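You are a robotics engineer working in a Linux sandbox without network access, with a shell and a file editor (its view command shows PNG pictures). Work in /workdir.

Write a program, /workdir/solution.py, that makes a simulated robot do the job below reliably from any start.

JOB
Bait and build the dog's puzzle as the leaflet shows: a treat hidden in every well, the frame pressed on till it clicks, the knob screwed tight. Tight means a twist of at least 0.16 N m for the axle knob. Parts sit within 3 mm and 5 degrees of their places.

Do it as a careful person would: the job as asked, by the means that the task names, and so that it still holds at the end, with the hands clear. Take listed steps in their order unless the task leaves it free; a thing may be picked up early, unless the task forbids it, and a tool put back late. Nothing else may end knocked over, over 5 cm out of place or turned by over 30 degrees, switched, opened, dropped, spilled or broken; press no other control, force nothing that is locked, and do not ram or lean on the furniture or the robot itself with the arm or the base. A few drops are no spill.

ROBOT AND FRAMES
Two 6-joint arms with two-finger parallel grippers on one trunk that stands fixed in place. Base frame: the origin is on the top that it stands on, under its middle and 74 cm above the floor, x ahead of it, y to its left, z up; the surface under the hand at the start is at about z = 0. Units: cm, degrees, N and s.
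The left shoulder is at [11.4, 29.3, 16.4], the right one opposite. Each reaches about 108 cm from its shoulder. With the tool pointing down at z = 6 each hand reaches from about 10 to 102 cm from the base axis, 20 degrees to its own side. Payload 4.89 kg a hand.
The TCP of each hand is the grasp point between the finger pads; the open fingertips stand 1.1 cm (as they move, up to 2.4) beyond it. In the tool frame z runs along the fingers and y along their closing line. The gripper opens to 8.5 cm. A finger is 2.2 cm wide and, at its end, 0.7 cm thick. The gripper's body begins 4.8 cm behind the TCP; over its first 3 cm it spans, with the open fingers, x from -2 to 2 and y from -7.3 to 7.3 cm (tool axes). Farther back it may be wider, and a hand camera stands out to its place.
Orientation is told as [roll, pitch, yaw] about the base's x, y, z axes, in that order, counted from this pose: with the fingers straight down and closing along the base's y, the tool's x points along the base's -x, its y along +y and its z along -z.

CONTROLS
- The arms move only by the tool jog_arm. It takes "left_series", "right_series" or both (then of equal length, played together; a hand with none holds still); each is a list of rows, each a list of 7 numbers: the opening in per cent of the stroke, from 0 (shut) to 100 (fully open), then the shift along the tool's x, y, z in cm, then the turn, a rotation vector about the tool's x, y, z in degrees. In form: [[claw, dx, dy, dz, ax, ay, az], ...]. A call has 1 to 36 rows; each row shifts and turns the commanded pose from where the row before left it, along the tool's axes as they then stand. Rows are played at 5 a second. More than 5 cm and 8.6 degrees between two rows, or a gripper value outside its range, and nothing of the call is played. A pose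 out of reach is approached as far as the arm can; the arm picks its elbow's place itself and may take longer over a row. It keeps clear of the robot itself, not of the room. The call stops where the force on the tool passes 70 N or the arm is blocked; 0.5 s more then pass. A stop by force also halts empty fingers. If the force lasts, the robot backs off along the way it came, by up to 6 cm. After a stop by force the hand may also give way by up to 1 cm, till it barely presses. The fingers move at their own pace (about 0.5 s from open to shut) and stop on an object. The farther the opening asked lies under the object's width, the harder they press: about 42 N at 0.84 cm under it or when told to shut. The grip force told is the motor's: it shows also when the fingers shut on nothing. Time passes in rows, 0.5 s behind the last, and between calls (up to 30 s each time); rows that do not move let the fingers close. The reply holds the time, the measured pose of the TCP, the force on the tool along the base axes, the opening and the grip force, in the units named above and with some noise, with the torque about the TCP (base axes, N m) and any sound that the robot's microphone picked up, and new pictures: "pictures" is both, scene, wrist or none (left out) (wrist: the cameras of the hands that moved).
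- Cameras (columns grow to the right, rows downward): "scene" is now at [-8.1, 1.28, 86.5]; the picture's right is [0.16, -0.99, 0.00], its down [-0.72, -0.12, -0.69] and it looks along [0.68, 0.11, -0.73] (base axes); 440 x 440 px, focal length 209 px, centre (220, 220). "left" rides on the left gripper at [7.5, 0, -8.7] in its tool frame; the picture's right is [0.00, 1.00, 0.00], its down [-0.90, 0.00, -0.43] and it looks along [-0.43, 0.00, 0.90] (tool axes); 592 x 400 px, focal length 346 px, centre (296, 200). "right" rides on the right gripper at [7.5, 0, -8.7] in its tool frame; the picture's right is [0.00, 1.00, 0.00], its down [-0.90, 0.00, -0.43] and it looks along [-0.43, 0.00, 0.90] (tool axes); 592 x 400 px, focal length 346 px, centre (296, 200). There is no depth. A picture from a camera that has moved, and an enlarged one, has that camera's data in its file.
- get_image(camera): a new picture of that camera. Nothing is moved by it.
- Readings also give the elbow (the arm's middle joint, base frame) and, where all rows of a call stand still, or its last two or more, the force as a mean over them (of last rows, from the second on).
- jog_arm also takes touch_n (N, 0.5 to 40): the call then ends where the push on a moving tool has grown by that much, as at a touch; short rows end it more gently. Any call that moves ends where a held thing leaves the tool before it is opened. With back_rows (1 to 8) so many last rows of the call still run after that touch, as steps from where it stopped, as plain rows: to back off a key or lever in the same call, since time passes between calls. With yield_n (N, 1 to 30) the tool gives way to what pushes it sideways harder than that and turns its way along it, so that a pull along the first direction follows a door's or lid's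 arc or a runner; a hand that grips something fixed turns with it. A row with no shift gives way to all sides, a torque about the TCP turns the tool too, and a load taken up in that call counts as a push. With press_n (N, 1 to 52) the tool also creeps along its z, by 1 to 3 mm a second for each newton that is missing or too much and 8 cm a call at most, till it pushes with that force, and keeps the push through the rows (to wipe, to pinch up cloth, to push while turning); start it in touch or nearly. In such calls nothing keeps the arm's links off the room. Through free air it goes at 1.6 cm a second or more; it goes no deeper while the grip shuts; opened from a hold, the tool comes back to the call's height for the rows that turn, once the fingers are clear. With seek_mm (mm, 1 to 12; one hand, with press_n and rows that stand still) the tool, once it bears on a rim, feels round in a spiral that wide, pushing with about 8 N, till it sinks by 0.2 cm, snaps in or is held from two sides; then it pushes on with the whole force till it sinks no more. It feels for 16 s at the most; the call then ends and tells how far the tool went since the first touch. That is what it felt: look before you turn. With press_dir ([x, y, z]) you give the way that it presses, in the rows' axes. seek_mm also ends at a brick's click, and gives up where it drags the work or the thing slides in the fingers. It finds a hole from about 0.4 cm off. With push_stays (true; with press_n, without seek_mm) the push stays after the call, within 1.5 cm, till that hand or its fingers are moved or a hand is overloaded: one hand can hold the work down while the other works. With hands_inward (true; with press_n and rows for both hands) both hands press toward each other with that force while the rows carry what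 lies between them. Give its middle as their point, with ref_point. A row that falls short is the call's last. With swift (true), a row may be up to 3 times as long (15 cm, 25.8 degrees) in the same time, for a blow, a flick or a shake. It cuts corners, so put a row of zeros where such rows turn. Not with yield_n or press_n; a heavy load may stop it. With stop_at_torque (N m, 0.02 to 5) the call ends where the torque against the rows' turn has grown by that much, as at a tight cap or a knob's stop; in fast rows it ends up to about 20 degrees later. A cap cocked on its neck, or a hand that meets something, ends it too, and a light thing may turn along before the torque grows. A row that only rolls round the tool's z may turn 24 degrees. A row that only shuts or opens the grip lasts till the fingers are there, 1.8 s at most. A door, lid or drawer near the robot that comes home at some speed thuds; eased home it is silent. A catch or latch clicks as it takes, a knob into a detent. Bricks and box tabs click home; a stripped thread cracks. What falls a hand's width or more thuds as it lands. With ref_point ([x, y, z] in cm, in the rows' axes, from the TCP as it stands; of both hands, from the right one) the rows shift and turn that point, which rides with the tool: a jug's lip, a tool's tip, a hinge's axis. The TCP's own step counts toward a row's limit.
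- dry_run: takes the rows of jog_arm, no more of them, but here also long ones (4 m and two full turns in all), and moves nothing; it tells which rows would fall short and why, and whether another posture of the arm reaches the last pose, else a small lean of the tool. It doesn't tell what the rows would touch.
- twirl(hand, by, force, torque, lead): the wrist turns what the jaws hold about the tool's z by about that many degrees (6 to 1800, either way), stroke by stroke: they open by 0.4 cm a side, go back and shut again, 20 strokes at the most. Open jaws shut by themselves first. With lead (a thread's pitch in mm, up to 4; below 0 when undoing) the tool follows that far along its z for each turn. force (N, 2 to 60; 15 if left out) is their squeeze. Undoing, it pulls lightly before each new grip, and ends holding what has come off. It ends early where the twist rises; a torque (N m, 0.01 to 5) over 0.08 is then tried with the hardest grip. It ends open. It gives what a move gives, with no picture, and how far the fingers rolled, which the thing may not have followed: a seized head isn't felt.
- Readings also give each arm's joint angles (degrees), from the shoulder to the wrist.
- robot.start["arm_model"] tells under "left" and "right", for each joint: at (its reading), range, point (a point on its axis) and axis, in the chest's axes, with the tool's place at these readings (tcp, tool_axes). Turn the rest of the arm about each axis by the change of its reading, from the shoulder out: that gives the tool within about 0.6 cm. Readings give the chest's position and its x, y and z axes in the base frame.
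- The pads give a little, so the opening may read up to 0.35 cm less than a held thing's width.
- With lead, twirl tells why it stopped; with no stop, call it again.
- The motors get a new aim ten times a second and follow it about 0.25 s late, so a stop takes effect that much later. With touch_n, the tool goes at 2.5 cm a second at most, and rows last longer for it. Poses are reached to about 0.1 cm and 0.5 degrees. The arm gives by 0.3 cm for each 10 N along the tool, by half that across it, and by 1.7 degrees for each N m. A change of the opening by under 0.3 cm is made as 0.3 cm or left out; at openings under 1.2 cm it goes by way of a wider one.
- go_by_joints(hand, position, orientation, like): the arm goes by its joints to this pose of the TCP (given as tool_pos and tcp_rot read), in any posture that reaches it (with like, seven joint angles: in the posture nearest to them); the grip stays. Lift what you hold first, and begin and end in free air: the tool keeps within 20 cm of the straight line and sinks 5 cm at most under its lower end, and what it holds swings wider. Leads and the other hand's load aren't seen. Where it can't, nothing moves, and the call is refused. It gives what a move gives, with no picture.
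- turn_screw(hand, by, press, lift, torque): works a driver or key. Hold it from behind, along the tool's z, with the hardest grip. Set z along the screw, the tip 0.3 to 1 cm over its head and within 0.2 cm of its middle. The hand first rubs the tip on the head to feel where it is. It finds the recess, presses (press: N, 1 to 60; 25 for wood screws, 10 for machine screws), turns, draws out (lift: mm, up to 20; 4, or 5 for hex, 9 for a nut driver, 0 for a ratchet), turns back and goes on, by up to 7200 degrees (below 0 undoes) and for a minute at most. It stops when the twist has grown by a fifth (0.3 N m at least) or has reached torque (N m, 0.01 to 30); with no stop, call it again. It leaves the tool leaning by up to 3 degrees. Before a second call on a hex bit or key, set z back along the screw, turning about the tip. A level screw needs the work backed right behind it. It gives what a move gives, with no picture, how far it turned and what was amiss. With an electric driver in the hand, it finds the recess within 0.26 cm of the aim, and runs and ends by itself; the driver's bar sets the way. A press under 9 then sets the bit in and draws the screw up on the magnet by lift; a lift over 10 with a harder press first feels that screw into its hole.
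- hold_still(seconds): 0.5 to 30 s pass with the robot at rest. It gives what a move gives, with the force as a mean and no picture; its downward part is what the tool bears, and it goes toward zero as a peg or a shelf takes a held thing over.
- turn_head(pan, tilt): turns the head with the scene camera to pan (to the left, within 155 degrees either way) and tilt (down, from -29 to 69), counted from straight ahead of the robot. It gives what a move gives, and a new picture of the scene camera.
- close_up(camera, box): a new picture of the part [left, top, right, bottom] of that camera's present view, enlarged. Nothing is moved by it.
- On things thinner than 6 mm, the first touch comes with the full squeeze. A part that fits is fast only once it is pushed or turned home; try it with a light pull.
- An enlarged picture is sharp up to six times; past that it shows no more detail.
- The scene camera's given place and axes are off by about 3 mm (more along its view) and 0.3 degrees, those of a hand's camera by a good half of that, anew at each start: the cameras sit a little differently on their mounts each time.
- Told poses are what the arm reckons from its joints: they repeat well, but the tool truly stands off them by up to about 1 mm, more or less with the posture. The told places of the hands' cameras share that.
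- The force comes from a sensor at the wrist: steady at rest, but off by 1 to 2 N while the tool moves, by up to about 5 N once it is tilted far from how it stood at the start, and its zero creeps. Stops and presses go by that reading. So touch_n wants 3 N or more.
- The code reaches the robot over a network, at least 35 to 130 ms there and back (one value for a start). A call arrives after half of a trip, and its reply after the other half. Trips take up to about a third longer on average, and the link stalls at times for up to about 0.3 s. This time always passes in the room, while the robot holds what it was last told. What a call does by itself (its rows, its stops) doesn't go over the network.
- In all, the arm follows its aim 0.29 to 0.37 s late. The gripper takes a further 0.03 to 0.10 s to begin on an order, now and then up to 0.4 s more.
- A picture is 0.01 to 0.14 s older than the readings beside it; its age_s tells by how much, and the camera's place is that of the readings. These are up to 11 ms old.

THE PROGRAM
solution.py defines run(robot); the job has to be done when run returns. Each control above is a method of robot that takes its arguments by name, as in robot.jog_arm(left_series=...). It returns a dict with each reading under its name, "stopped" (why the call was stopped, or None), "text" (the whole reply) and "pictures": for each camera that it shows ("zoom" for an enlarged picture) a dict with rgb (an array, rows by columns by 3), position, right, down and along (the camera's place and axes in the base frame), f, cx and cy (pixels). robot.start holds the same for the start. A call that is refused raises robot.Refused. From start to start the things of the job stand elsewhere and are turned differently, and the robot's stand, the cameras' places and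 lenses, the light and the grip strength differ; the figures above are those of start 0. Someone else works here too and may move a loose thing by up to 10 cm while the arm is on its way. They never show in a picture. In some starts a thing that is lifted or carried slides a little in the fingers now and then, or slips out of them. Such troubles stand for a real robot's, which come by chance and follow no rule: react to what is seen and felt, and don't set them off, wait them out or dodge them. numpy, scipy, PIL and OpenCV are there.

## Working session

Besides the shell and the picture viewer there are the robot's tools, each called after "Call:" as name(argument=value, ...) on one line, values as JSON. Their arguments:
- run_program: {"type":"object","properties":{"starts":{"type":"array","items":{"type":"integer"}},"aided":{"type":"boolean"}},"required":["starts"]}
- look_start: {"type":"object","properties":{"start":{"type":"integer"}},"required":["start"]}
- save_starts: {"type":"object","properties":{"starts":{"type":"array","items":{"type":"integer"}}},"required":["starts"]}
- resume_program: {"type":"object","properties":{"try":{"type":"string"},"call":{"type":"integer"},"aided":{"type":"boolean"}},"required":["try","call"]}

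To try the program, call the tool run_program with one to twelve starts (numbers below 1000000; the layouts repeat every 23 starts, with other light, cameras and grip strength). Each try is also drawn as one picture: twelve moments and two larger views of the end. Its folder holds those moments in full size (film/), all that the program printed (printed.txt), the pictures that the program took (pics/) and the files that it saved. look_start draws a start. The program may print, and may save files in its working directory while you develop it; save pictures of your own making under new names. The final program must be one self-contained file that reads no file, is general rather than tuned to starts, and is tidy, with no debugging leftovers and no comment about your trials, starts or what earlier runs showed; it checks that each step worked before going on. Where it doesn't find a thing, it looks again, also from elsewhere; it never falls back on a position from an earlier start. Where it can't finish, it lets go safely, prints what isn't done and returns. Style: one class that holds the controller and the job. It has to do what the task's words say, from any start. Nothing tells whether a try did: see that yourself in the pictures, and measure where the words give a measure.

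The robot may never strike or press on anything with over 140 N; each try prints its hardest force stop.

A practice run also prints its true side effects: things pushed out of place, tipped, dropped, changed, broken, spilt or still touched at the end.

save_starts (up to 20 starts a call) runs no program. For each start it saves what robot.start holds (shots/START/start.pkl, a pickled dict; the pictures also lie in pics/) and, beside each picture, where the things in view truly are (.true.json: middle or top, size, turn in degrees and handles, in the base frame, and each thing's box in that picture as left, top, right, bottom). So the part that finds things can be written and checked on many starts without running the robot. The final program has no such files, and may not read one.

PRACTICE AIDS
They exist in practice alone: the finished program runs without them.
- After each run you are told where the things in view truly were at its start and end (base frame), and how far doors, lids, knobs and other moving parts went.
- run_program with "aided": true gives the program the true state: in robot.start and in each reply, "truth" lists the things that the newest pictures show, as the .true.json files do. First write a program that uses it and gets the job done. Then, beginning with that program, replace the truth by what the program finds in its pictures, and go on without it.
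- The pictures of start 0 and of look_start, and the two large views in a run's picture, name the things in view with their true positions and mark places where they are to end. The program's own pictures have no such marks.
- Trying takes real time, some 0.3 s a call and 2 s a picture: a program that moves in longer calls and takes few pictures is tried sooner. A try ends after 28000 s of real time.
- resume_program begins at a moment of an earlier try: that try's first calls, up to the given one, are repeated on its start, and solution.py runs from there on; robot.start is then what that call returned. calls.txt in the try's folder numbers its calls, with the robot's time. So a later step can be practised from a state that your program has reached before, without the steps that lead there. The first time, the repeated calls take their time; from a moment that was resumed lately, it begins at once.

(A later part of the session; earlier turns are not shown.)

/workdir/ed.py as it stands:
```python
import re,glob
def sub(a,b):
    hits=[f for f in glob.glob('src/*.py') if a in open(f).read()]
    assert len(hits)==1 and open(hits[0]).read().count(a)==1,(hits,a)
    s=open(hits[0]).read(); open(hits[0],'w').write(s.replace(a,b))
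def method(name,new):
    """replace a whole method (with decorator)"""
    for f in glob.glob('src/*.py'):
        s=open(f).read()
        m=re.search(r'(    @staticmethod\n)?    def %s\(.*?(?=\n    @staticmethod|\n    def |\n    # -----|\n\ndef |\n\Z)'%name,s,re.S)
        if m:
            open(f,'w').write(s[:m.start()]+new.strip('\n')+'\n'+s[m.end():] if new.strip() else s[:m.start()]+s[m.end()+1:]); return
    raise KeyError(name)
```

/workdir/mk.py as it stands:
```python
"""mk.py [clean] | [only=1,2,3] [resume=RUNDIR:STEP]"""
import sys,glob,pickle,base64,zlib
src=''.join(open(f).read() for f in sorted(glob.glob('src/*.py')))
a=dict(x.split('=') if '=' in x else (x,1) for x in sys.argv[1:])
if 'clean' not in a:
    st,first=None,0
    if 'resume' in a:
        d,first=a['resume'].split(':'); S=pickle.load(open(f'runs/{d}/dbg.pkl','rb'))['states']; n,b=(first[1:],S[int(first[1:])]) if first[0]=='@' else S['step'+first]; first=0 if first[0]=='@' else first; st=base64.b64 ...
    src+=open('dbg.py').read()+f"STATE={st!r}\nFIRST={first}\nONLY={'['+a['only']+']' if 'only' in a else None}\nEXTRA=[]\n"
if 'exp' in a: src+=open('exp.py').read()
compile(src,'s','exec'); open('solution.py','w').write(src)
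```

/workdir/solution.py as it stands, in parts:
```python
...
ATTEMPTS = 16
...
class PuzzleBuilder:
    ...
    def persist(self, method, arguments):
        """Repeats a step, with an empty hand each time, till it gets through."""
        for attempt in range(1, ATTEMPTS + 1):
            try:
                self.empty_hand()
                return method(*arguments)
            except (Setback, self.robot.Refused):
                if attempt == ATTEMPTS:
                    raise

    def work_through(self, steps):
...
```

Call:
run_program(starts=[400,401,402,403,404,405,406,407,408,409,410,411])

```text
start 400: the program ran to its end; ended at 1334 s after 955 calls; force stops 0; side effects: none; picture: runs/031_start400/film.png
truly, at the start (base frame, cm): swivel cup middle [46.8, -34.0, 2.0], turned 133.0 degrees; swivel cup middle [45.7, -22.2, 2.0], turned 75.0 degrees; swivel lid middle [43.8, -14.5, 1.5], turned 90.0 degrees; lock pin middle [55.5, -15.5, 5.1], turned 90.0 degrees; puzzle slider middle [51.1, 31.8, 2.4], turned -80.0 degrees; puzzle slider middle [49.5, 41.5, 2.4], turned 90.0 degrees; hiding cone middle [41.6, 30.2, 3.3], turned 98.0 degrees; hiding cone middle [36.1, 39.4, 3.3], turned 169.0 degrees; hiding cone middle [36.5, 47.0, 3.3], turned 92.0 degrees; round dog treat middle [48.8, 26.6, 1.6], turned -87.0 degrees; round dog treat middle [57.5, 34.0, 1.6], turned 90.0 degrees; round dog treat middle [56.4, 48.5, 1.6], turned 95.0 degrees; round dog treat middle [47.6, 47.8, 1.6], turned 24.0 degrees; round dog treat middle [66.1, 50.7, 1.6], turned 146.0 degrees; round dog treat middle [63.8, 34.3, 1.6], turned 90.0 degrees; round dog treat middle [64.4, 40.3, 1.6], turned 90.0 degrees
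truly, at the end (base frame, cm): swivel cup middle [48.5, -1.0, 4.2], turned 90.0 degrees; swivel cup middle [48.5, -1.0, 6.2], turned 90.0 degrees; swivel lid middle [48.5, -1.0, 7.7], turned 90.0 degrees; spacer ring middle [44.7, -1.0, 8.6], turned -159.0 degrees; lock pin middle [48.2, -1.0, 6.3], turned 75.0 degrees; puzzle slider middle [44.9, 8.0, 4.6], turned -90.0 degrees; puzzle slider middle [54.9, 8.0, 4.6], turned 90.0 degrees; hiding cone middle [55.7, 16.2, 4.8], turned 82.0 degrees; hiding cone middle [50.0, 18.8, 4.8], turned 139.0 degrees; hiding cone middle [44.2, 16.2, 4.8], turned 46.0 degrees; round dog treat middle [51.4, -0.9, 6.4], turned 100.0 degrees; axle knob middle [44.7, -1.0, 10.2], turned -18.0 degrees; slider frame middle [50.0, 8.0, 4.4], turned 90.0 degrees; dog puzzle leaflet middle [19.1, 0.1, 13.3], turned 91.0 degrees; dog puzzle base middle [50.0, 8.0, 5.7], turned 90.0 degrees

start 401: the program ran to its end; ended at 1376 s after 1010 calls; force stops 0; side effects: none; picture: runs/031_start401/film.png
truly, at the start (base frame, cm): swivel cup middle [46.5, -35.7, 1.9], turned 120.0 degrees; swivel cup middle [43.8, -22.5, 2.0], turned 90.0 degrees; swivel lid middle [43.8, -14.5, 1.5], turned 90.0 degrees; lock pin middle [55.5, -15.5, 5.1], turned 90.0 degrees; puzzle slider middle [49.5, 32.0, 2.4], turned 90.0 degrees; puzzle slider middle [48.0, 40.3, 2.4], turned 118.0 degrees; hiding cone middle [36.9, 27.8, 3.3], turned -77.0 degrees; hiding cone middle [33.5, 47.8, 2.7], turned 8.0 degrees; hiding cone middle [41.4, 48.8, 3.3], turned -64.0 degrees; round dog treat middle [57.8, 28.0, 1.6], turned 90.0 degrees; round dog treat middle [49.3, 47.5, 1.6], turned -5.0 degrees; round dog treat middle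 [41.4, 34.3, 1.6], turned 103.0 degrees; round dog treat middle [56.6, 47.8, 1.6], turned -166.0 degrees; round dog treat middle [69.3, 7.4, 1.6], turned 24.0 degrees; round dog treat middle [39.9, 40.1, 1.6], turned 6.0 degrees; round dog treat middle [64.4, 40.3, 1.6], turned 90.0 degrees
truly, at the end (base frame, cm): swivel cup middle [48.5, -1.1, 4.2], turned 89.0 degrees; swivel cup middle [48.5, -1.1, 6.2], turned 89.0 degrees; swivel lid middle [48.5, -1.1, 7.7], turned 89.0 degrees; spacer ring middle [44.7, -1.0, 8.6], turned -128.0 degrees; lock pin middle [48.3, -1.1, 6.3], turned 90.0 degrees; puzzle slider middle [44.9, 7.9, 4.6], turned 90.0 degrees; puzzle slider middle [54.9, 7.9, 4.6], turned 90.0 degrees; hiding cone middle [55.7, 16.1, 4.8], turned -92.0 degrees; hiding cone middle [44.2, 16.1, 4.8], turned -5.0 degrees; hiding cone middle [50.0, 18.7, 4.8], turned -109.0 degrees; round dog treat middle [51.5, -1.0, 6.4], turned -113.0 degrees; axle knob middle [44.7, -1.1, 10.2], turned -112.0 degrees; slider frame middle [49.9, 7.9, 4.4], turned 90.0 degrees; dog puzzle leaflet middle [19.5, 5.6, 13.3], turned 94.0 degrees; dog puzzle base middle [49.9, 7.9, 5.7], turned 90.0 degrees

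start 402: the program ran to its end; ended at 1383 s after 962 calls; force stops 0; side effects: none; picture: runs/031_start402/film.png
truly, at the start (base frame, cm): swivel cup middle [43.6, -31.8, 1.7], turned -35.0 degrees; swivel cup middle [43.8, -17.5, 2.0], turned 90.0 degrees; swivel lid middle [43.8, -9.5, 1.5], turned 90.0 degrees; spacer ring middle [55.5, -18.0, 1.4], turned 90.0 degrees; lock pin middle [55.5, -10.5, 5.1], turned 90.0 degrees; puzzle slider middle [49.5, 37.0, 2.4], turned 90.0 degrees; puzzle slider middle [50.4, 44.6, 2.4], turned -45.0 degrees; hiding cone middle [38.4, 34.7, 3.3], turned 46.0 degrees; hiding cone middle [34.8, 44.0, 3.0], turned -13.0 degrees; hiding cone middle [41.1, 54.0, 3.3], turned 169.0 degrees; round dog treat middle [57.8, 33.0, 1.6], turned 90.0 degrees; round dog treat middle [57.5, 39.0, 1.6], turned 90.0 degrees; round dog treat middle [57.2, 45.0, 1.6], turned 90.0 degrees; round dog treat middle [48.8, 53.1, 1.6], turned 29.0 degrees; round dog treat middle [59.0, 53.5, 1.6], turned 7.0 degrees; round dog treat middle [64.4, 45.3, 1.6], turned 90.0 degrees
truly, at the end (base frame, cm): swivel cup middle [48.5, 3.9, 4.2], turned 89.0 degrees; swivel cup middle [48.5, 3.9, 6.2], turned 89.0 degrees; swivel lid middle [48.5, 3.9, 7.7], turned 89.0 degrees; lock pin middle [48.2, 3.9, 6.3], turned 75.0 degrees; puzzle slider middle [44.9, 12.9, 4.6], turned 90.0 degrees; puzzle slider middle [54.9, 12.9, 4.6], turned -90.0 degrees; hiding cone middle [55.7, 21.2, 4.8], turned 16.0 degrees; hiding cone middle [50.0, 23.8, 4.8], turned -12.0 degrees; hiding cone middle [44.2, 21.1, 4.8], turned 109.0 degrees; round dog treat middle [51.4, 4.0, 6.4], turned 130.0 degrees; axle knob middle [44.8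, 4.0, 10.2], turned 82.0 degrees; slider frame middle [50.0, 13.0, 4.4], turned 90.0 degrees; dog puzzle leaflet middle [22.9, 16.1, 13.3], turned 91.0 degrees; dog puzzle base middle [50.0, 13.0, 5.7], turned 90.0 degrees; baiting board middle [53.0, 13.0, 1.6], turned 90.0 degrees

start 403: the program ran to its end; ended at 1360 s after 996 calls; force stops 0; side effects: none; picture: runs/031_start403/film.png
truly, at the start (base frame, cm): swivel cup middle [42.6, -36.6, 1.7], turned -49.0 degrees; swivel cup middle [43.8, -22.5, 2.0], turned 90.0 degrees; swivel lid middle [43.4, -14.6, 1.5], turned -87.0 degrees; lock pin middle [55.5, -15.5, 5.1], turned 90.0 degrees; puzzle slider middle [48.7, 48.2, 2.4], turned 175.0 degrees; puzzle slider middle [38.7, 36.3, 2.4], turned -70.0 degrees; hiding cone middle [42.8, 28.2, 3.3], turned -52.0 degrees; hiding cone middle [33.8, 43.2, 2.8], turned -105.0 degrees; hiding cone middle [41.0, 45.4, 3.3], turned 90.0 degrees; round dog treat middle [50.6, 26.7, 1.6], turned -98.0 degrees; round dog treat middle [57.5, 34.0, 1.6], turned 90.0 degrees; round dog treat middle [50.4, 32.4, 1.6], turned -19.0 degrees; round dog treat middle [55.2, 48.5, 1.6], turned -17.0 degrees; round dog treat middle [63.0, 7.5, 1.6], turned 2.0 degrees; round dog treat middle [69.3, 48.1, 1.6], turned -148.0 degrees; round dog treat middle [64.4, 40.3, 1.6], turned 90.0 degrees
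truly, at the end (base frame, cm): swivel cup middle [48.4, -1.0, 4.2], turned 89.0 degrees; swivel cup middle [48.4, -1.0, 6.2], turned 89.0 degrees; swivel lid middle [48.5, -1.0, 7.7], turned 89.0 degrees; spacer ring middle [44.7, -1.0, 8.6], turned 151.0 degrees; lock pin middle [48.1, -1.0, 6.3], turned 75.0 degrees; puzzle slider middle [55.0, 8.0, 4.6], turned 90.0 degrees; puzzle slider middle [45.0, 8.1, 4.6], turned -90.0 degrees; hiding cone middle [55.7, 16.2, 4.8], turned -68.0 degrees; hiding cone middle [44.2, 16.2, 4.8], turned -120.0 degrees; hiding cone middle [50.0, 18.8, 4.8], turned 44.0 degrees; round dog treat middle [51.4, -1.0, 6.4], turned -179.0 degrees; axle knob middle [44.7, -1.0, 10.2], turned -85.0 degrees; slider frame middle [49.9, 8.0, 4.4], turned 90.0 degrees; dog puzzle leaflet middle [20.5, 10.9, 13.3], turned 91.0 degrees; dog puzzle base middle [49.9, 8.0, 5.7], turned 90.0 degrees

start 404: the program ran to its end; ended at 1452 s after 1013 calls; force stops 0; side effects: none; picture: runs/031_start404/film.png
truly, at the start (base frame, cm): swivel cup middle [43.8, -30.5, 2.0], turned 90.0 degrees; swivel cup middle [32.7, -18.6, 1.6], turned -77.0 degrees; swivel lid middle [46.4, -14.7, 1.5], turned -84.0 degrees; spacer ring middle [47.9, -20.8, 1.4], turned 149.0 degrees; lock pin middle [55.5, -15.5, 5.1], turned 90.0 degrees; puzzle slider middle [49.1, 35.6, 2.4], turned -102.0 degrees; puzzle slider middle [50.0, 42.8, 2.4], turned -58.0 degrees; hiding cone middle [40.0, 27.6, 3.3], turned -14.0 degrees; hiding cone middle [41.6, 35.5, 3.3], turned 155.0 degrees; hiding cone middle [33.7, 47.3, 2.8], turned -4.0 degrees; round dog treat middle [69.9, 50.5, 1.6], turned -100.0 degrees; round dog treat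 middle [57.5, 34.0, 1.6], turned 90.0 degrees; round dog treat middle [57.2, 40.0, 1.6], turned 90.0 degrees; round dog treat middle [57.8, 46.0, 1.6], turned 90.0 degrees; round dog treat middle [62.8, 50.9, 1.6], turned 22.0 degrees; round dog treat middle [63.8, 34.3, 1.6], turned 90.0 degrees
truly, at the end (base frame, cm): swivel cup middle [48.4, -1.1, 4.2], turned 89.0 degrees; swivel cup middle [48.4, -1.1, 6.2], turned 89.0 degrees; swivel lid middle [48.5, -1.1, 7.7], turned 89.0 degrees; spacer ring middle [44.7, -1.0, 8.6], turned 134.0 degrees; lock pin middle [48.1, -1.1, 6.3], turned 90.0 degrees; puzzle slider middle [44.9, 8.0, 4.6], turned -90.0 degrees; puzzle slider middle [54.9, 7.9, 4.6], turned -90.0 degrees; hiding cone middle [50.0, 18.7, 4.8], turned -29.0 degrees; hiding cone middle [55.7, 16.1, 4.8], turned 142.0 degrees; hiding cone middle [44.2, 16.1, 4.8], turned -20.0 degrees; round dog treat middle [51.4, -1.1, 6.4], turned -145.0 degrees; axle knob middle [44.7, -1.1, 10.2], turned 38.0 degrees; slider frame middle [49.9, 7.9, 4.4], turned 90.0 degrees; dog puzzle leaflet middle [20.1, 12.3, 13.3], turned 88.0 degrees; dog puzzle base middle [49.9, 7.9, 5.7], turned 90.0 degrees

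start 405: the program ran to its end; ended at 1467 s after 1075 calls; force stops 0; side effects: none; picture: runs/031_start405/film.png
truly, at the start (base frame, cm): swivel cup middle [49.2, -36.0, 1.8], turned -172.0 degrees; swivel cup middle [43.8, -22.5, 2.0], turned 90.0 degrees; swivel lid middle [43.8, -14.5, 1.5], turned 90.0 degrees; lock pin middle [55.5, -15.5, 5.1], turned 90.0 degrees; puzzle slider middle [49.5, 32.0, 2.4], turned 90.0 degrees; puzzle slider middle [49.5, 41.5, 2.4], turned 90.0 degrees; hiding cone middle [41.0, 29.0, 3.3], turned 90.0 degrees; hiding cone middle [42.7, 39.1, 3.3], turned -176.0 degrees; hiding cone middle [41.0, 45.4, 3.3], turned 90.0 degrees; round dog treat middle [57.8, 28.0, 1.6], turned 90.0 degrees; round dog treat middle [57.5, 34.0, 1.6], turned 90.0 degrees; round dog treat middle [34.7, 34.2, 1.3], turned 93.0 degrees; round dog treat middle [49.4, 49.2, 1.6], turned -138.0 degrees; round dog treat middle [65.7, 28.4, 1.6], turned -115.0 degrees; round dog treat middle [63.8, 34.3, 1.6], turned 90.0 degrees; round dog treat middle [35.4, 49.0, 1.3], turned 142.0 degrees
truly, at the end (base frame, cm): swivel cup middle [48.6, -1.1, 4.2], turned 89.0 degrees; swivel cup middle [48.6, -1.1, 6.2], turned 90.0 degrees; swivel lid middle [48.6, -1.1, 7.7], turned 90.0 degrees; spacer ring middle [44.9, -1.0, 8.6], turned 157.0 degrees; lock pin middle [48.3, -1.0, 6.3], turned 75.0 degrees; puzzle slider middle [45.0, 8.0, 4.6], turned 90.0 degrees; puzzle slider middle [55.0, 8.0, 4.6], turned -90.0 degrees; hiding cone middle [55.8, 16.2, 4.8], turned 75.0 degrees; hiding cone middle [50.0, 18.8, 4.8], turned 154.0 degrees; hiding cone middle [44.2, 16.2, 4.8], turned 45.0 degrees; round dog treat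 middle [51.5, -1.0, 6.4], turned 118.0 degrees; axle knob middle [44.8, -1.0, 10.2], turned 126.0 degrees; slider frame middle [50.0, 8.0, 4.4], turned 90.0 degrees; dog puzzle leaflet middle [21.9, 14.7, 13.3], turned 87.0 degrees; dog puzzle base middle [50.0, 8.0, 5.7], turned 90.0 degrees

start 406: the program ran to its end; ended at 1353 s after 1013 calls; force stops 0; side effects: none; picture: runs/031_start406/film.png
truly, at the start (base frame, cm): swivel cup middle [40.1, -32.5, 2.0], turned 159.0 degrees; swivel cup middle [43.8, -22.5, 2.0], turned 90.0 degrees; swivel lid middle [43.8, -14.5, 1.5], turned 90.0 degrees; spacer ring middle [55.5, -23.0, 1.4], turned 90.0 degrees; lock pin middle [55.5, -15.5, 5.1], turned 90.0 degrees; puzzle slider middle [49.5, 32.0, 2.4], turned 90.0 degrees; puzzle slider middle [47.1, 43.2, 2.4], turned -1.0 degrees; hiding cone middle [36.5, 14.8, 3.3], turned -6.0 degrees; hiding cone middle [41.0, 37.2, 3.3], turned 90.0 degrees; hiding cone middle [41.0, 45.4, 3.3], turned 90.0 degrees; round dog treat middle [63.5, 51.6, 1.2], turned -171.0 degrees; round dog treat middle [57.5, 34.0, 1.6], turned 90.0 degrees; round dog treat middle [57.2, 40.0, 1.6], turned 90.0 degrees; round dog treat middle [70.9, 28.4, 1.1], turned -88.0 degrees; round dog treat middle [69.7, 49.3, 1.6], turned -51.0 degrees; round dog treat middle [64.4, 40.3, 1.6], turned 90.0 degrees
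truly, at the end (base frame, cm): swivel cup middle [48.4, -1.0, 4.2], turned 89.0 degrees; swivel cup middle [48.4, -0.9, 6.2], turned 89.0 degrees; swivel lid middle [48.4, -0.9, 7.7], turned 90.0 degrees; spacer ring middle [44.7, -0.9, 8.6], turned 62.0 degrees; lock pin middle [48.1, -0.9, 6.3], turned 90.0 degrees; puzzle slider middle [44.9, 8.1, 4.6], turned 89.0 degrees; puzzle slider middle [54.9, 8.0, 4.6], turned -91.0 degrees; hiding cone middle [55.8, 16.2, 4.8], turned 9.0 degrees; hiding cone middle [50.0, 18.8, 4.8], turned 61.0 degrees; hiding cone middle [44.2, 16.2, 4.8], turned 45.0 degrees; axle knob middle [44.7, -0.9, 10.2], turned 100.0 degrees; slider frame middle [49.9, 8.0, 4.4], turned 90.0 degrees; dog puzzle leaflet middle [20.6, 8.9, 13.3], turned 87.0 degrees; dog puzzle base middle [49.9, 8.0, 5.7], turned 90.0 degrees

start 407: the program ran to its end; ended at 1404 s after 1009 calls; force stops 0; side effects: none; picture: runs/031_start407/film.png
truly, at the start (base frame, cm): swivel cup middle [44.5, -27.4, 2.0], turned -15.0 degrees; swivel cup middle [43.8, -17.5, 2.0], turned 90.0 degrees; swivel lid middle [43.8, -9.5, 1.5], turned 90.0 degrees; spacer ring middle [54.2, -31.6, 0.4], turned -35.0 degrees; lock pin middle [55.5, -10.5, 5.1], turned 90.0 degrees; puzzle slider middle [49.5, 37.0, 2.4], turned 90.0 degrees; hiding cone middle [33.1, 40.9, 2.3], turned 33.0 degrees; hiding cone middle [40.6, 41.1, 3.3], turned -6.0 degrees; hiding cone middle [41.0, 50.4, 3.3], turned 90.0 degrees; round dog treat middle [68.0, 33.4, 1.6], turned -81.0 degrees; round dog treat middle [57.5, 39.0, 1.6], turned 90.0 degrees; round dog treat middle [46.2, 52.7, 1.6], turned -171.0 degrees; round dog treat middle [50.1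, 31.2, 1.6], turned 10.0 degrees; round dog treat middle [63.8, 39.3, 1.6], turned 90.0 degrees; round dog treat middle [64.4, 45.3, 1.6], turned 90.0 degrees; axle knob middle [60.3, -29.9, 2.1], turned 17.0 degrees
truly, at the end (base frame, cm): swivel cup middle [48.5, 3.9, 4.2], turned 88.0 degrees; swivel cup middle [48.5, 3.9, 6.2], turned 88.0 degrees; swivel lid middle [48.5, 3.9, 7.7], turned 89.0 degrees; spacer ring middle [44.7, 4.0, 8.6], turned 55.0 degrees; lock pin middle [48.2, 3.9, 6.3], turned 75.0 degrees; puzzle slider middle [45.0, 12.9, 4.6], turned 90.0 degrees; puzzle slider middle [54.9, 12.9, 4.6], turned 90.0 degrees; hiding cone middle [55.8, 21.2, 4.8], turned -12.0 degrees; hiding cone middle [44.2, 21.1, 4.8], turned -28.0 degrees; hiding cone middle [50.1, 23.7, 4.8], turned 59.0 degrees; round dog treat middle [51.5, 4.0, 6.4], turned 122.0 degrees; axle knob middle [44.7, 4.0, 10.2], turned 45.0 degrees; slider frame middle [49.9, 12.9, 4.4], turned 90.0 degrees; dog puzzle leaflet middle [18.0, 12.0, 13.3], turned 89.0 degrees; dog puzzle base middle [49.9, 12.9, 5.7], turned 90.0 degrees; baiting board middle [53.0, 13.0, 1.6], turned 90.0 degrees

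start 408: the program ran to its end; ended at 1362 s after 953 calls; force stops 0; side effects: none; picture: runs/031_start408/film.png
truly, at the start (base frame, cm): swivel cup middle [39.2, -46.2, 1.8], turned -152.0 degrees; swivel cup middle [45.8, -34.4, 2.0], turned 72.0 degrees; swivel lid middle [43.8, -24.5, 1.5], turned 90.0 degrees; spacer ring middle [55.5, -33.0, 1.4], turned 90.0 degrees; lock pin middle [55.5, -25.5, 5.1], turned 90.0 degrees; puzzle slider middle [49.5, 22.0, 2.4], turned 90.0 degrees; puzzle slider middle [49.5, 31.5, 2.4], turned 90.0 degrees; hiding cone middle [41.0, 19.0, 3.3], turned 90.0 degrees; hiding cone middle [41.0, 27.2, 3.3], turned 90.0 degrees; hiding cone middle [37.9, 36.4, 3.3], turned -176.0 degrees; round dog treat middle [57.8, 18.0, 1.6], turned 90.0 degrees; round dog treat middle [49.2, 39.1, 1.6], turned -45.0 degrees; round dog treat middle [57.8, 36.0, 1.6], turned 90.0 degrees; round dog treat middle [61.3, 41.7, 1.2], turned 77.0 degrees; round dog treat middle [63.8, 24.3, 1.6], turned 90.0 degrees; round dog treat middle [64.4, 30.3, 1.6], turned 90.0 degrees
truly, at the end (base frame, cm): swivel cup middle [48.5, -11.1, 4.2], turned 89.0 degrees; swivel cup middle [48.5, -11.0, 6.2], turned 89.0 degrees; swivel lid middle [48.5, -11.1, 7.7], turned 89.0 degrees; spacer ring middle [44.7, -11.0, 8.6], turned 89.0 degrees; lock pin middle [48.3, -11.0, 6.3], turned 90.0 degrees; puzzle slider middle [45.0, -2.0, 4.6], turned 90.0 degrees; puzzle slider middle [55.0, -2.0, 4.6], turned 90.0 degrees; hiding cone middle [55.8, 6.2, 4.8], turned 75.0 degrees; hiding cone middle [50.0, 8.8, 4.8], turned 60.0 degrees; hiding cone middle [44.2, 6.2, 4.8], turned 139.0 degrees; round dog treat middle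 [51.5, -11.1, 6.4], turned -41.0 degrees; axle knob middle [44.8, -11.0, 10.2], turned 24.0 degrees; slider frame middle [50.0, -2.0, 4.4], turned -90.0 degrees; dog puzzle leaflet middle [18.0, 2.1, 13.3], turned 82.0 degrees

start 409: the program ran to its end; ended at 1362 s after 958 calls; force stops 0; side effects: none; picture: runs/031_start409/film.png
truly, at the start (base frame, cm): swivel cup middle [39.7, -47.2, 1.5], turned -93.0 degrees; swivel cup middle [43.8, -32.5, 2.0], turned 90.0 degrees; swivel lid middle [43.8, -24.5, 1.5], turned 90.0 degrees; spacer ring middle [55.5, -33.0, 1.4], turned 90.0 degrees; lock pin middle [55.5, -25.5, 5.1], turned 90.0 degrees; puzzle slider middle [51.0, 23.1, 2.4], turned 88.0 degrees; puzzle slider middle [49.7, 38.3, 2.4], turned -136.0 degrees; hiding cone middle [38.2, 18.5, 3.3], turned -38.0 degrees; hiding cone middle [41.0, 27.2, 3.3], turned 90.0 degrees; hiding cone middle [41.5, 38.3, 3.3], turned 43.0 degrees; round dog treat middle [57.8, 18.0, 1.6], turned 90.0 degrees; round dog treat middle [57.5, 24.0, 1.6], turned 90.0 degrees; round dog treat middle [57.2, 30.0, 1.6], turned 90.0 degrees; round dog treat middle [51.5, 28.6, 1.6], turned -128.0 degrees; round dog treat middle [53.4, 17.5, 1.6], turned 105.0 degrees; round dog treat middle [35.1, 25.0, 1.1], turned 34.0 degrees
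truly, at the end (base frame, cm): swivel cup middle [48.3, -11.0, 4.2], turned 89.0 degrees; swivel cup middle [48.3, -11.0, 6.2], turned 89.0 degrees; swivel lid middle [48.3, -11.0, 7.7], turned 89.0 degrees; spacer ring middle [44.5, -10.9, 8.6], turned 89.0 degrees; lock pin middle [48.0, -11.0, 6.3], turned 90.0 degrees; puzzle slider middle [44.8, -2.0, 4.6], turned 89.0 degrees; puzzle slider middle [54.8, -2.1, 4.6], turned -91.0 degrees; hiding cone middle [55.7, 6.1, 4.8], turned -54.0 degrees; hiding cone middle [50.0, 8.8, 4.8], turned 59.0 degrees; hiding cone middle [44.2, 6.2, 4.8], turned -2.0 degrees; round dog treat middle [51.3, -11.0, 6.4], turned 59.0 degrees; axle knob middle [44.6, -11.0, 10.2], turned -162.0 degrees; slider frame middle [49.9, -2.0, 4.4], turned -91.0 degrees; dog puzzle leaflet middle [20.6, 2.8, 13.3], turned 89.0 degrees

start 410: the program ran to its end; ended at 1373 s after 971 calls; force stops 0; side effects: none; picture: runs/031_start410/film.png
truly, at the start (base frame, cm): swivel cup middle [37.9, -46.0, 1.9], turned -178.0 degrees; swivel cup middle [43.8, -32.5, 2.0], turned 90.0 degrees; swivel lid middle [46.8, -25.2, 1.5], turned -97.0 degrees; spacer ring middle [55.6, -45.6, 1.1], turned 162.0 degrees; lock pin middle [55.5, -25.5, 5.1], turned 90.0 degrees; puzzle slider middle [49.5, 22.0, 2.4], turned 90.0 degrees; puzzle slider middle [48.0, 29.2, 2.4], turned -14.0 degrees; hiding cone middle [41.8, 21.2, 3.3], turned -69.0 degrees; hiding cone middle [39.3, 29.2, 3.3], turned -28.0 degrees; hiding cone middle [40.9, 38.2, 3.3], turned -107.0 degrees; round dog treat middle [50.7, 15.9, 1.6], turned 52.0 degrees; round dog treat middle [57.5, 24.0, 1.6], turned 90.0 degrees; round dog treat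 middle [57.2, 30.0, 1.6], turned 90.0 degrees; round dog treat middle [55.1, 38.8, 1.6], turned -178.0 degrees; round dog treat middle [70.9, -2.5, 1.1], turned -118.0 degrees; round dog treat middle [63.8, 24.3, 1.6], turned 90.0 degrees
truly, at the end (base frame, cm): swivel cup middle [48.4, -11.0, 4.2], turned 89.0 degrees; swivel cup middle [48.4, -11.0, 6.2], turned 89.0 degrees; swivel lid middle [48.4, -11.0, 7.7], turned 89.0 degrees; spacer ring middle [44.6, -11.0, 8.6], turned -100.0 degrees; lock pin middle [48.1, -11.0, 6.3], turned 90.0 degrees; puzzle slider middle [44.9, -2.0, 4.6], turned 90.0 degrees; puzzle slider middle [54.9, -2.0, 4.6], turned -91.0 degrees; hiding cone middle [55.7, 6.2, 4.8], turned -84.0 degrees; hiding cone middle [50.0, 8.8, 4.8], turned -58.0 degrees; hiding cone middle [44.1, 6.2, 4.8], turned -152.0 degrees; round dog treat middle [51.3, -11.0, 6.4], turned 21.0 degrees; axle knob middle [44.7, -11.0, 10.2], turned -99.0 degrees; slider frame middle [49.9, -2.0, 4.4], turned -90.0 degrees; dog puzzle leaflet middle [21.4, -0.1, 13.3], turned 85.0 degrees

start 411: the program ran to its end; ended at 1367 s after 964 calls; force stops 0; side effects: none; picture: runs/031_start411/film.png
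truly, at the start (base frame, cm): swivel cup middle [43.8, -25.5, 2.0], turned 90.0 degrees; swivel cup middle [43.8, -17.5, 2.0], turned 90.0 degrees; swivel lid middle [32.3, -18.8, 0.5], turned 160.0 degrees; spacer ring middle [55.5, -18.0, 1.4], turned 90.0 degrees; lock pin middle [55.5, -10.5, 5.1], turned 90.0 degrees; puzzle slider middle [50.5, 36.7, 2.4], turned 98.0 degrees; puzzle slider middle [49.5, 46.5, 2.4], turned 90.0 degrees; hiding cone middle [31.6, 38.5, 2.3], turned -19.0 degrees; hiding cone middle [50.4, 53.6, 3.3], turned 143.0 degrees; hiding cone middle [40.2, 40.8, 3.3], turned -44.0 degrees; round dog treat middle [39.6, 52.7, 1.6], turned 103.0 degrees; round dog treat middle [36.9, 47.7, 1.6], turned 11.0 degrees; round dog treat middle [67.8, 33.8, 1.6], turned 141.0 degrees; round dog treat middle [63.8, 39.3, 1.6], turned 90.0 degrees; round dog treat middle [68.6, 53.8, 1.6], turned -121.0 degrees; round dog treat middle [64.1, 51.3, 1.6], turned 90.0 degrees
truly, at the end (base frame, cm): swivel cup middle [48.4, 4.0, 4.2], turned 89.0 degrees; swivel cup middle [48.4, 4.0, 6.2], turned 89.0 degrees; swivel lid middle [48.4, 4.0, 7.7], turned 89.0 degrees; lock pin middle [48.1, 4.0, 6.3], turned 74.0 degrees; puzzle slider middle [44.8, 13.0, 4.6], turned 90.0 degrees; puzzle slider middle [54.9, 13.0, 4.6], turned 90.0 degrees; hiding cone middle [49.9, 23.7, 4.8], turned -50.0 degrees; hiding cone middle [44.1, 21.1, 4.8], turned 98.0 degrees; hiding cone middle [55.7, 21.2, 4.8], turned -75.0 degrees; round dog treat middle [51.4, 4.1, 6.4], turned 178.0 degrees; axle knob middle [44.7, 4.0, 10.2], turned -163.0 degrees; slider frame middle [49.9, 13.0, 4.4], turned 90.0 degrees; dog puzzle leaflet middle [19.0, 10.2, 13.3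], turned 88.0 degrees; dog puzzle base middle [49.9, 13.0, 5.7], turned 90.0 degrees; baiting board middle [53.0, 13.0, 1.6], turned 90.0 degrees
```

```bash
cd /workdir; head -8 runs/031_start402/calls.txt | cut -c1-250; grep -n -m2 twirl runs/031_start402/calls.txt | cut -c1-250; ls runs/031_start402/pics | tail -5; ls runs/031_start402/film; cat runs/031_*/calls.txt | sed 's/[-0-9.]\+/N/g' | cut -c1-140 | sort | uniq -c | sort -rn | head -30; wc -c runs/031_*/printed.txt | tail -1
```

```text
1 0.1 s get_image
2 1.5 s close_up
3 3.9 s jog_arm
4 6.6 s jog_arm
5 7.7 s hold_still
6 7.8 s get_image
7 7.8 s close_up
8 16.1 s jog_arm
869:869 1105.5 s twirl
871:871 1148.8 s twirl
983_right.png
997_right.json
997_right.png
998_zoom.json
998_zoom.png
00_0s.png
01_38s.png
02_86s.png
03_141s.png
04_219s.png
05_340s.png
06_470s.png
07_613s.png
08_757s.png
09_931s.png
10_1183s.png
11_1383s.png
   7169 N N s jog_arm
   1306 N N s hold_still
   1204 N N s dry_run
   1130 N N s close_up
   1007 N N s get_image
     63 N N s twirl
0 total
```

```bash
cd /workdir && cat > zm.py <<'EOF'
import sys,glob,cv2,numpy as np
rows=[]
for d in sys.argv[1].split(','):
    fs=sorted(glob.glob(f'runs/{d}/pics/*_zoom.png'),key=lambda g:int(g.split('/')[-1].split('_')[0]))
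    tw=[int(l.split()[0]) for l in open(f'runs/{d}/calls.txt') if 'twirl' in l][0]
    k=sum('close_up' in l and int(l.split()[0])<tw for l in open(f'runs/{d}/calls.txt'))
    ims=[]
    for i in map(int,sys.argv[2].split(',')):
        im=cv2.imread(fs[min(k+i,len(fs)-1)]); s=min(150/im.shape[1],112/im.shape[0]); im=cv2.resize(im,None,fx=s,fy=s,interpolation=cv2.INTER_AREA)
        c=np.zeros((114,152,3),np.uint8); c[:im.shape[0],:im.shape[1]]=im; ims.append(c)
    r=np.hstack(ims); cv2.putText(r,d[-3:],(2,12),0,.45,(0,255,255)); rows.append(r)
cv2.imwrite('pics/z2.png',np.vstack(rows))
EOF
python3 zm.py 031_start402,031_start406,031_start411 -14,-13,-12,-9,-8,-5,-4,-1,0,4
```

```text
(no output)
```

View /workdir/pics/z2.png

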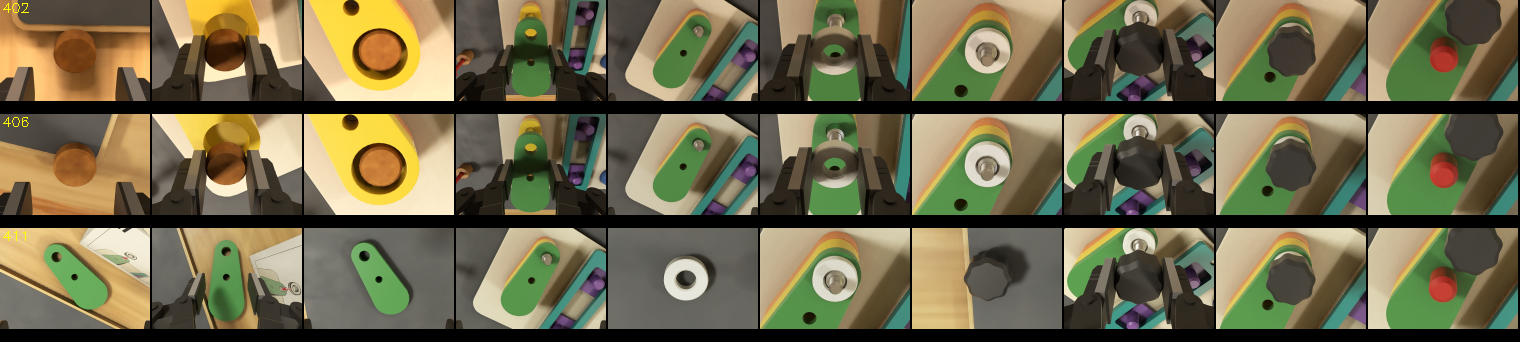

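```bash
cd /workdir && python3 - <<'EOF'
from ed import *
sub('''            except (Setback, self.robot.Refused):
                if attempt == ATTEMPTS:
                    raise
''','''            except (Setback, self.robot.Refused) as reason:
                if attempt == ATTEMPTS:
                    raise
                print(f"Trying again: {reason}.")
''')
EOF
python3 mk.py clean; python3 lint.py; rm -rf src_032; cp -r src src_032; md5sum solution.py
```

```text
lines 1631 long []
unused def __init__
['                print(f"Trying again: {reason}.")', '                print(f"Stopped: {reason}. Not done: {left}.")']
eabbe395261c40bea8b1aadc026cc5c6  solution.py
```

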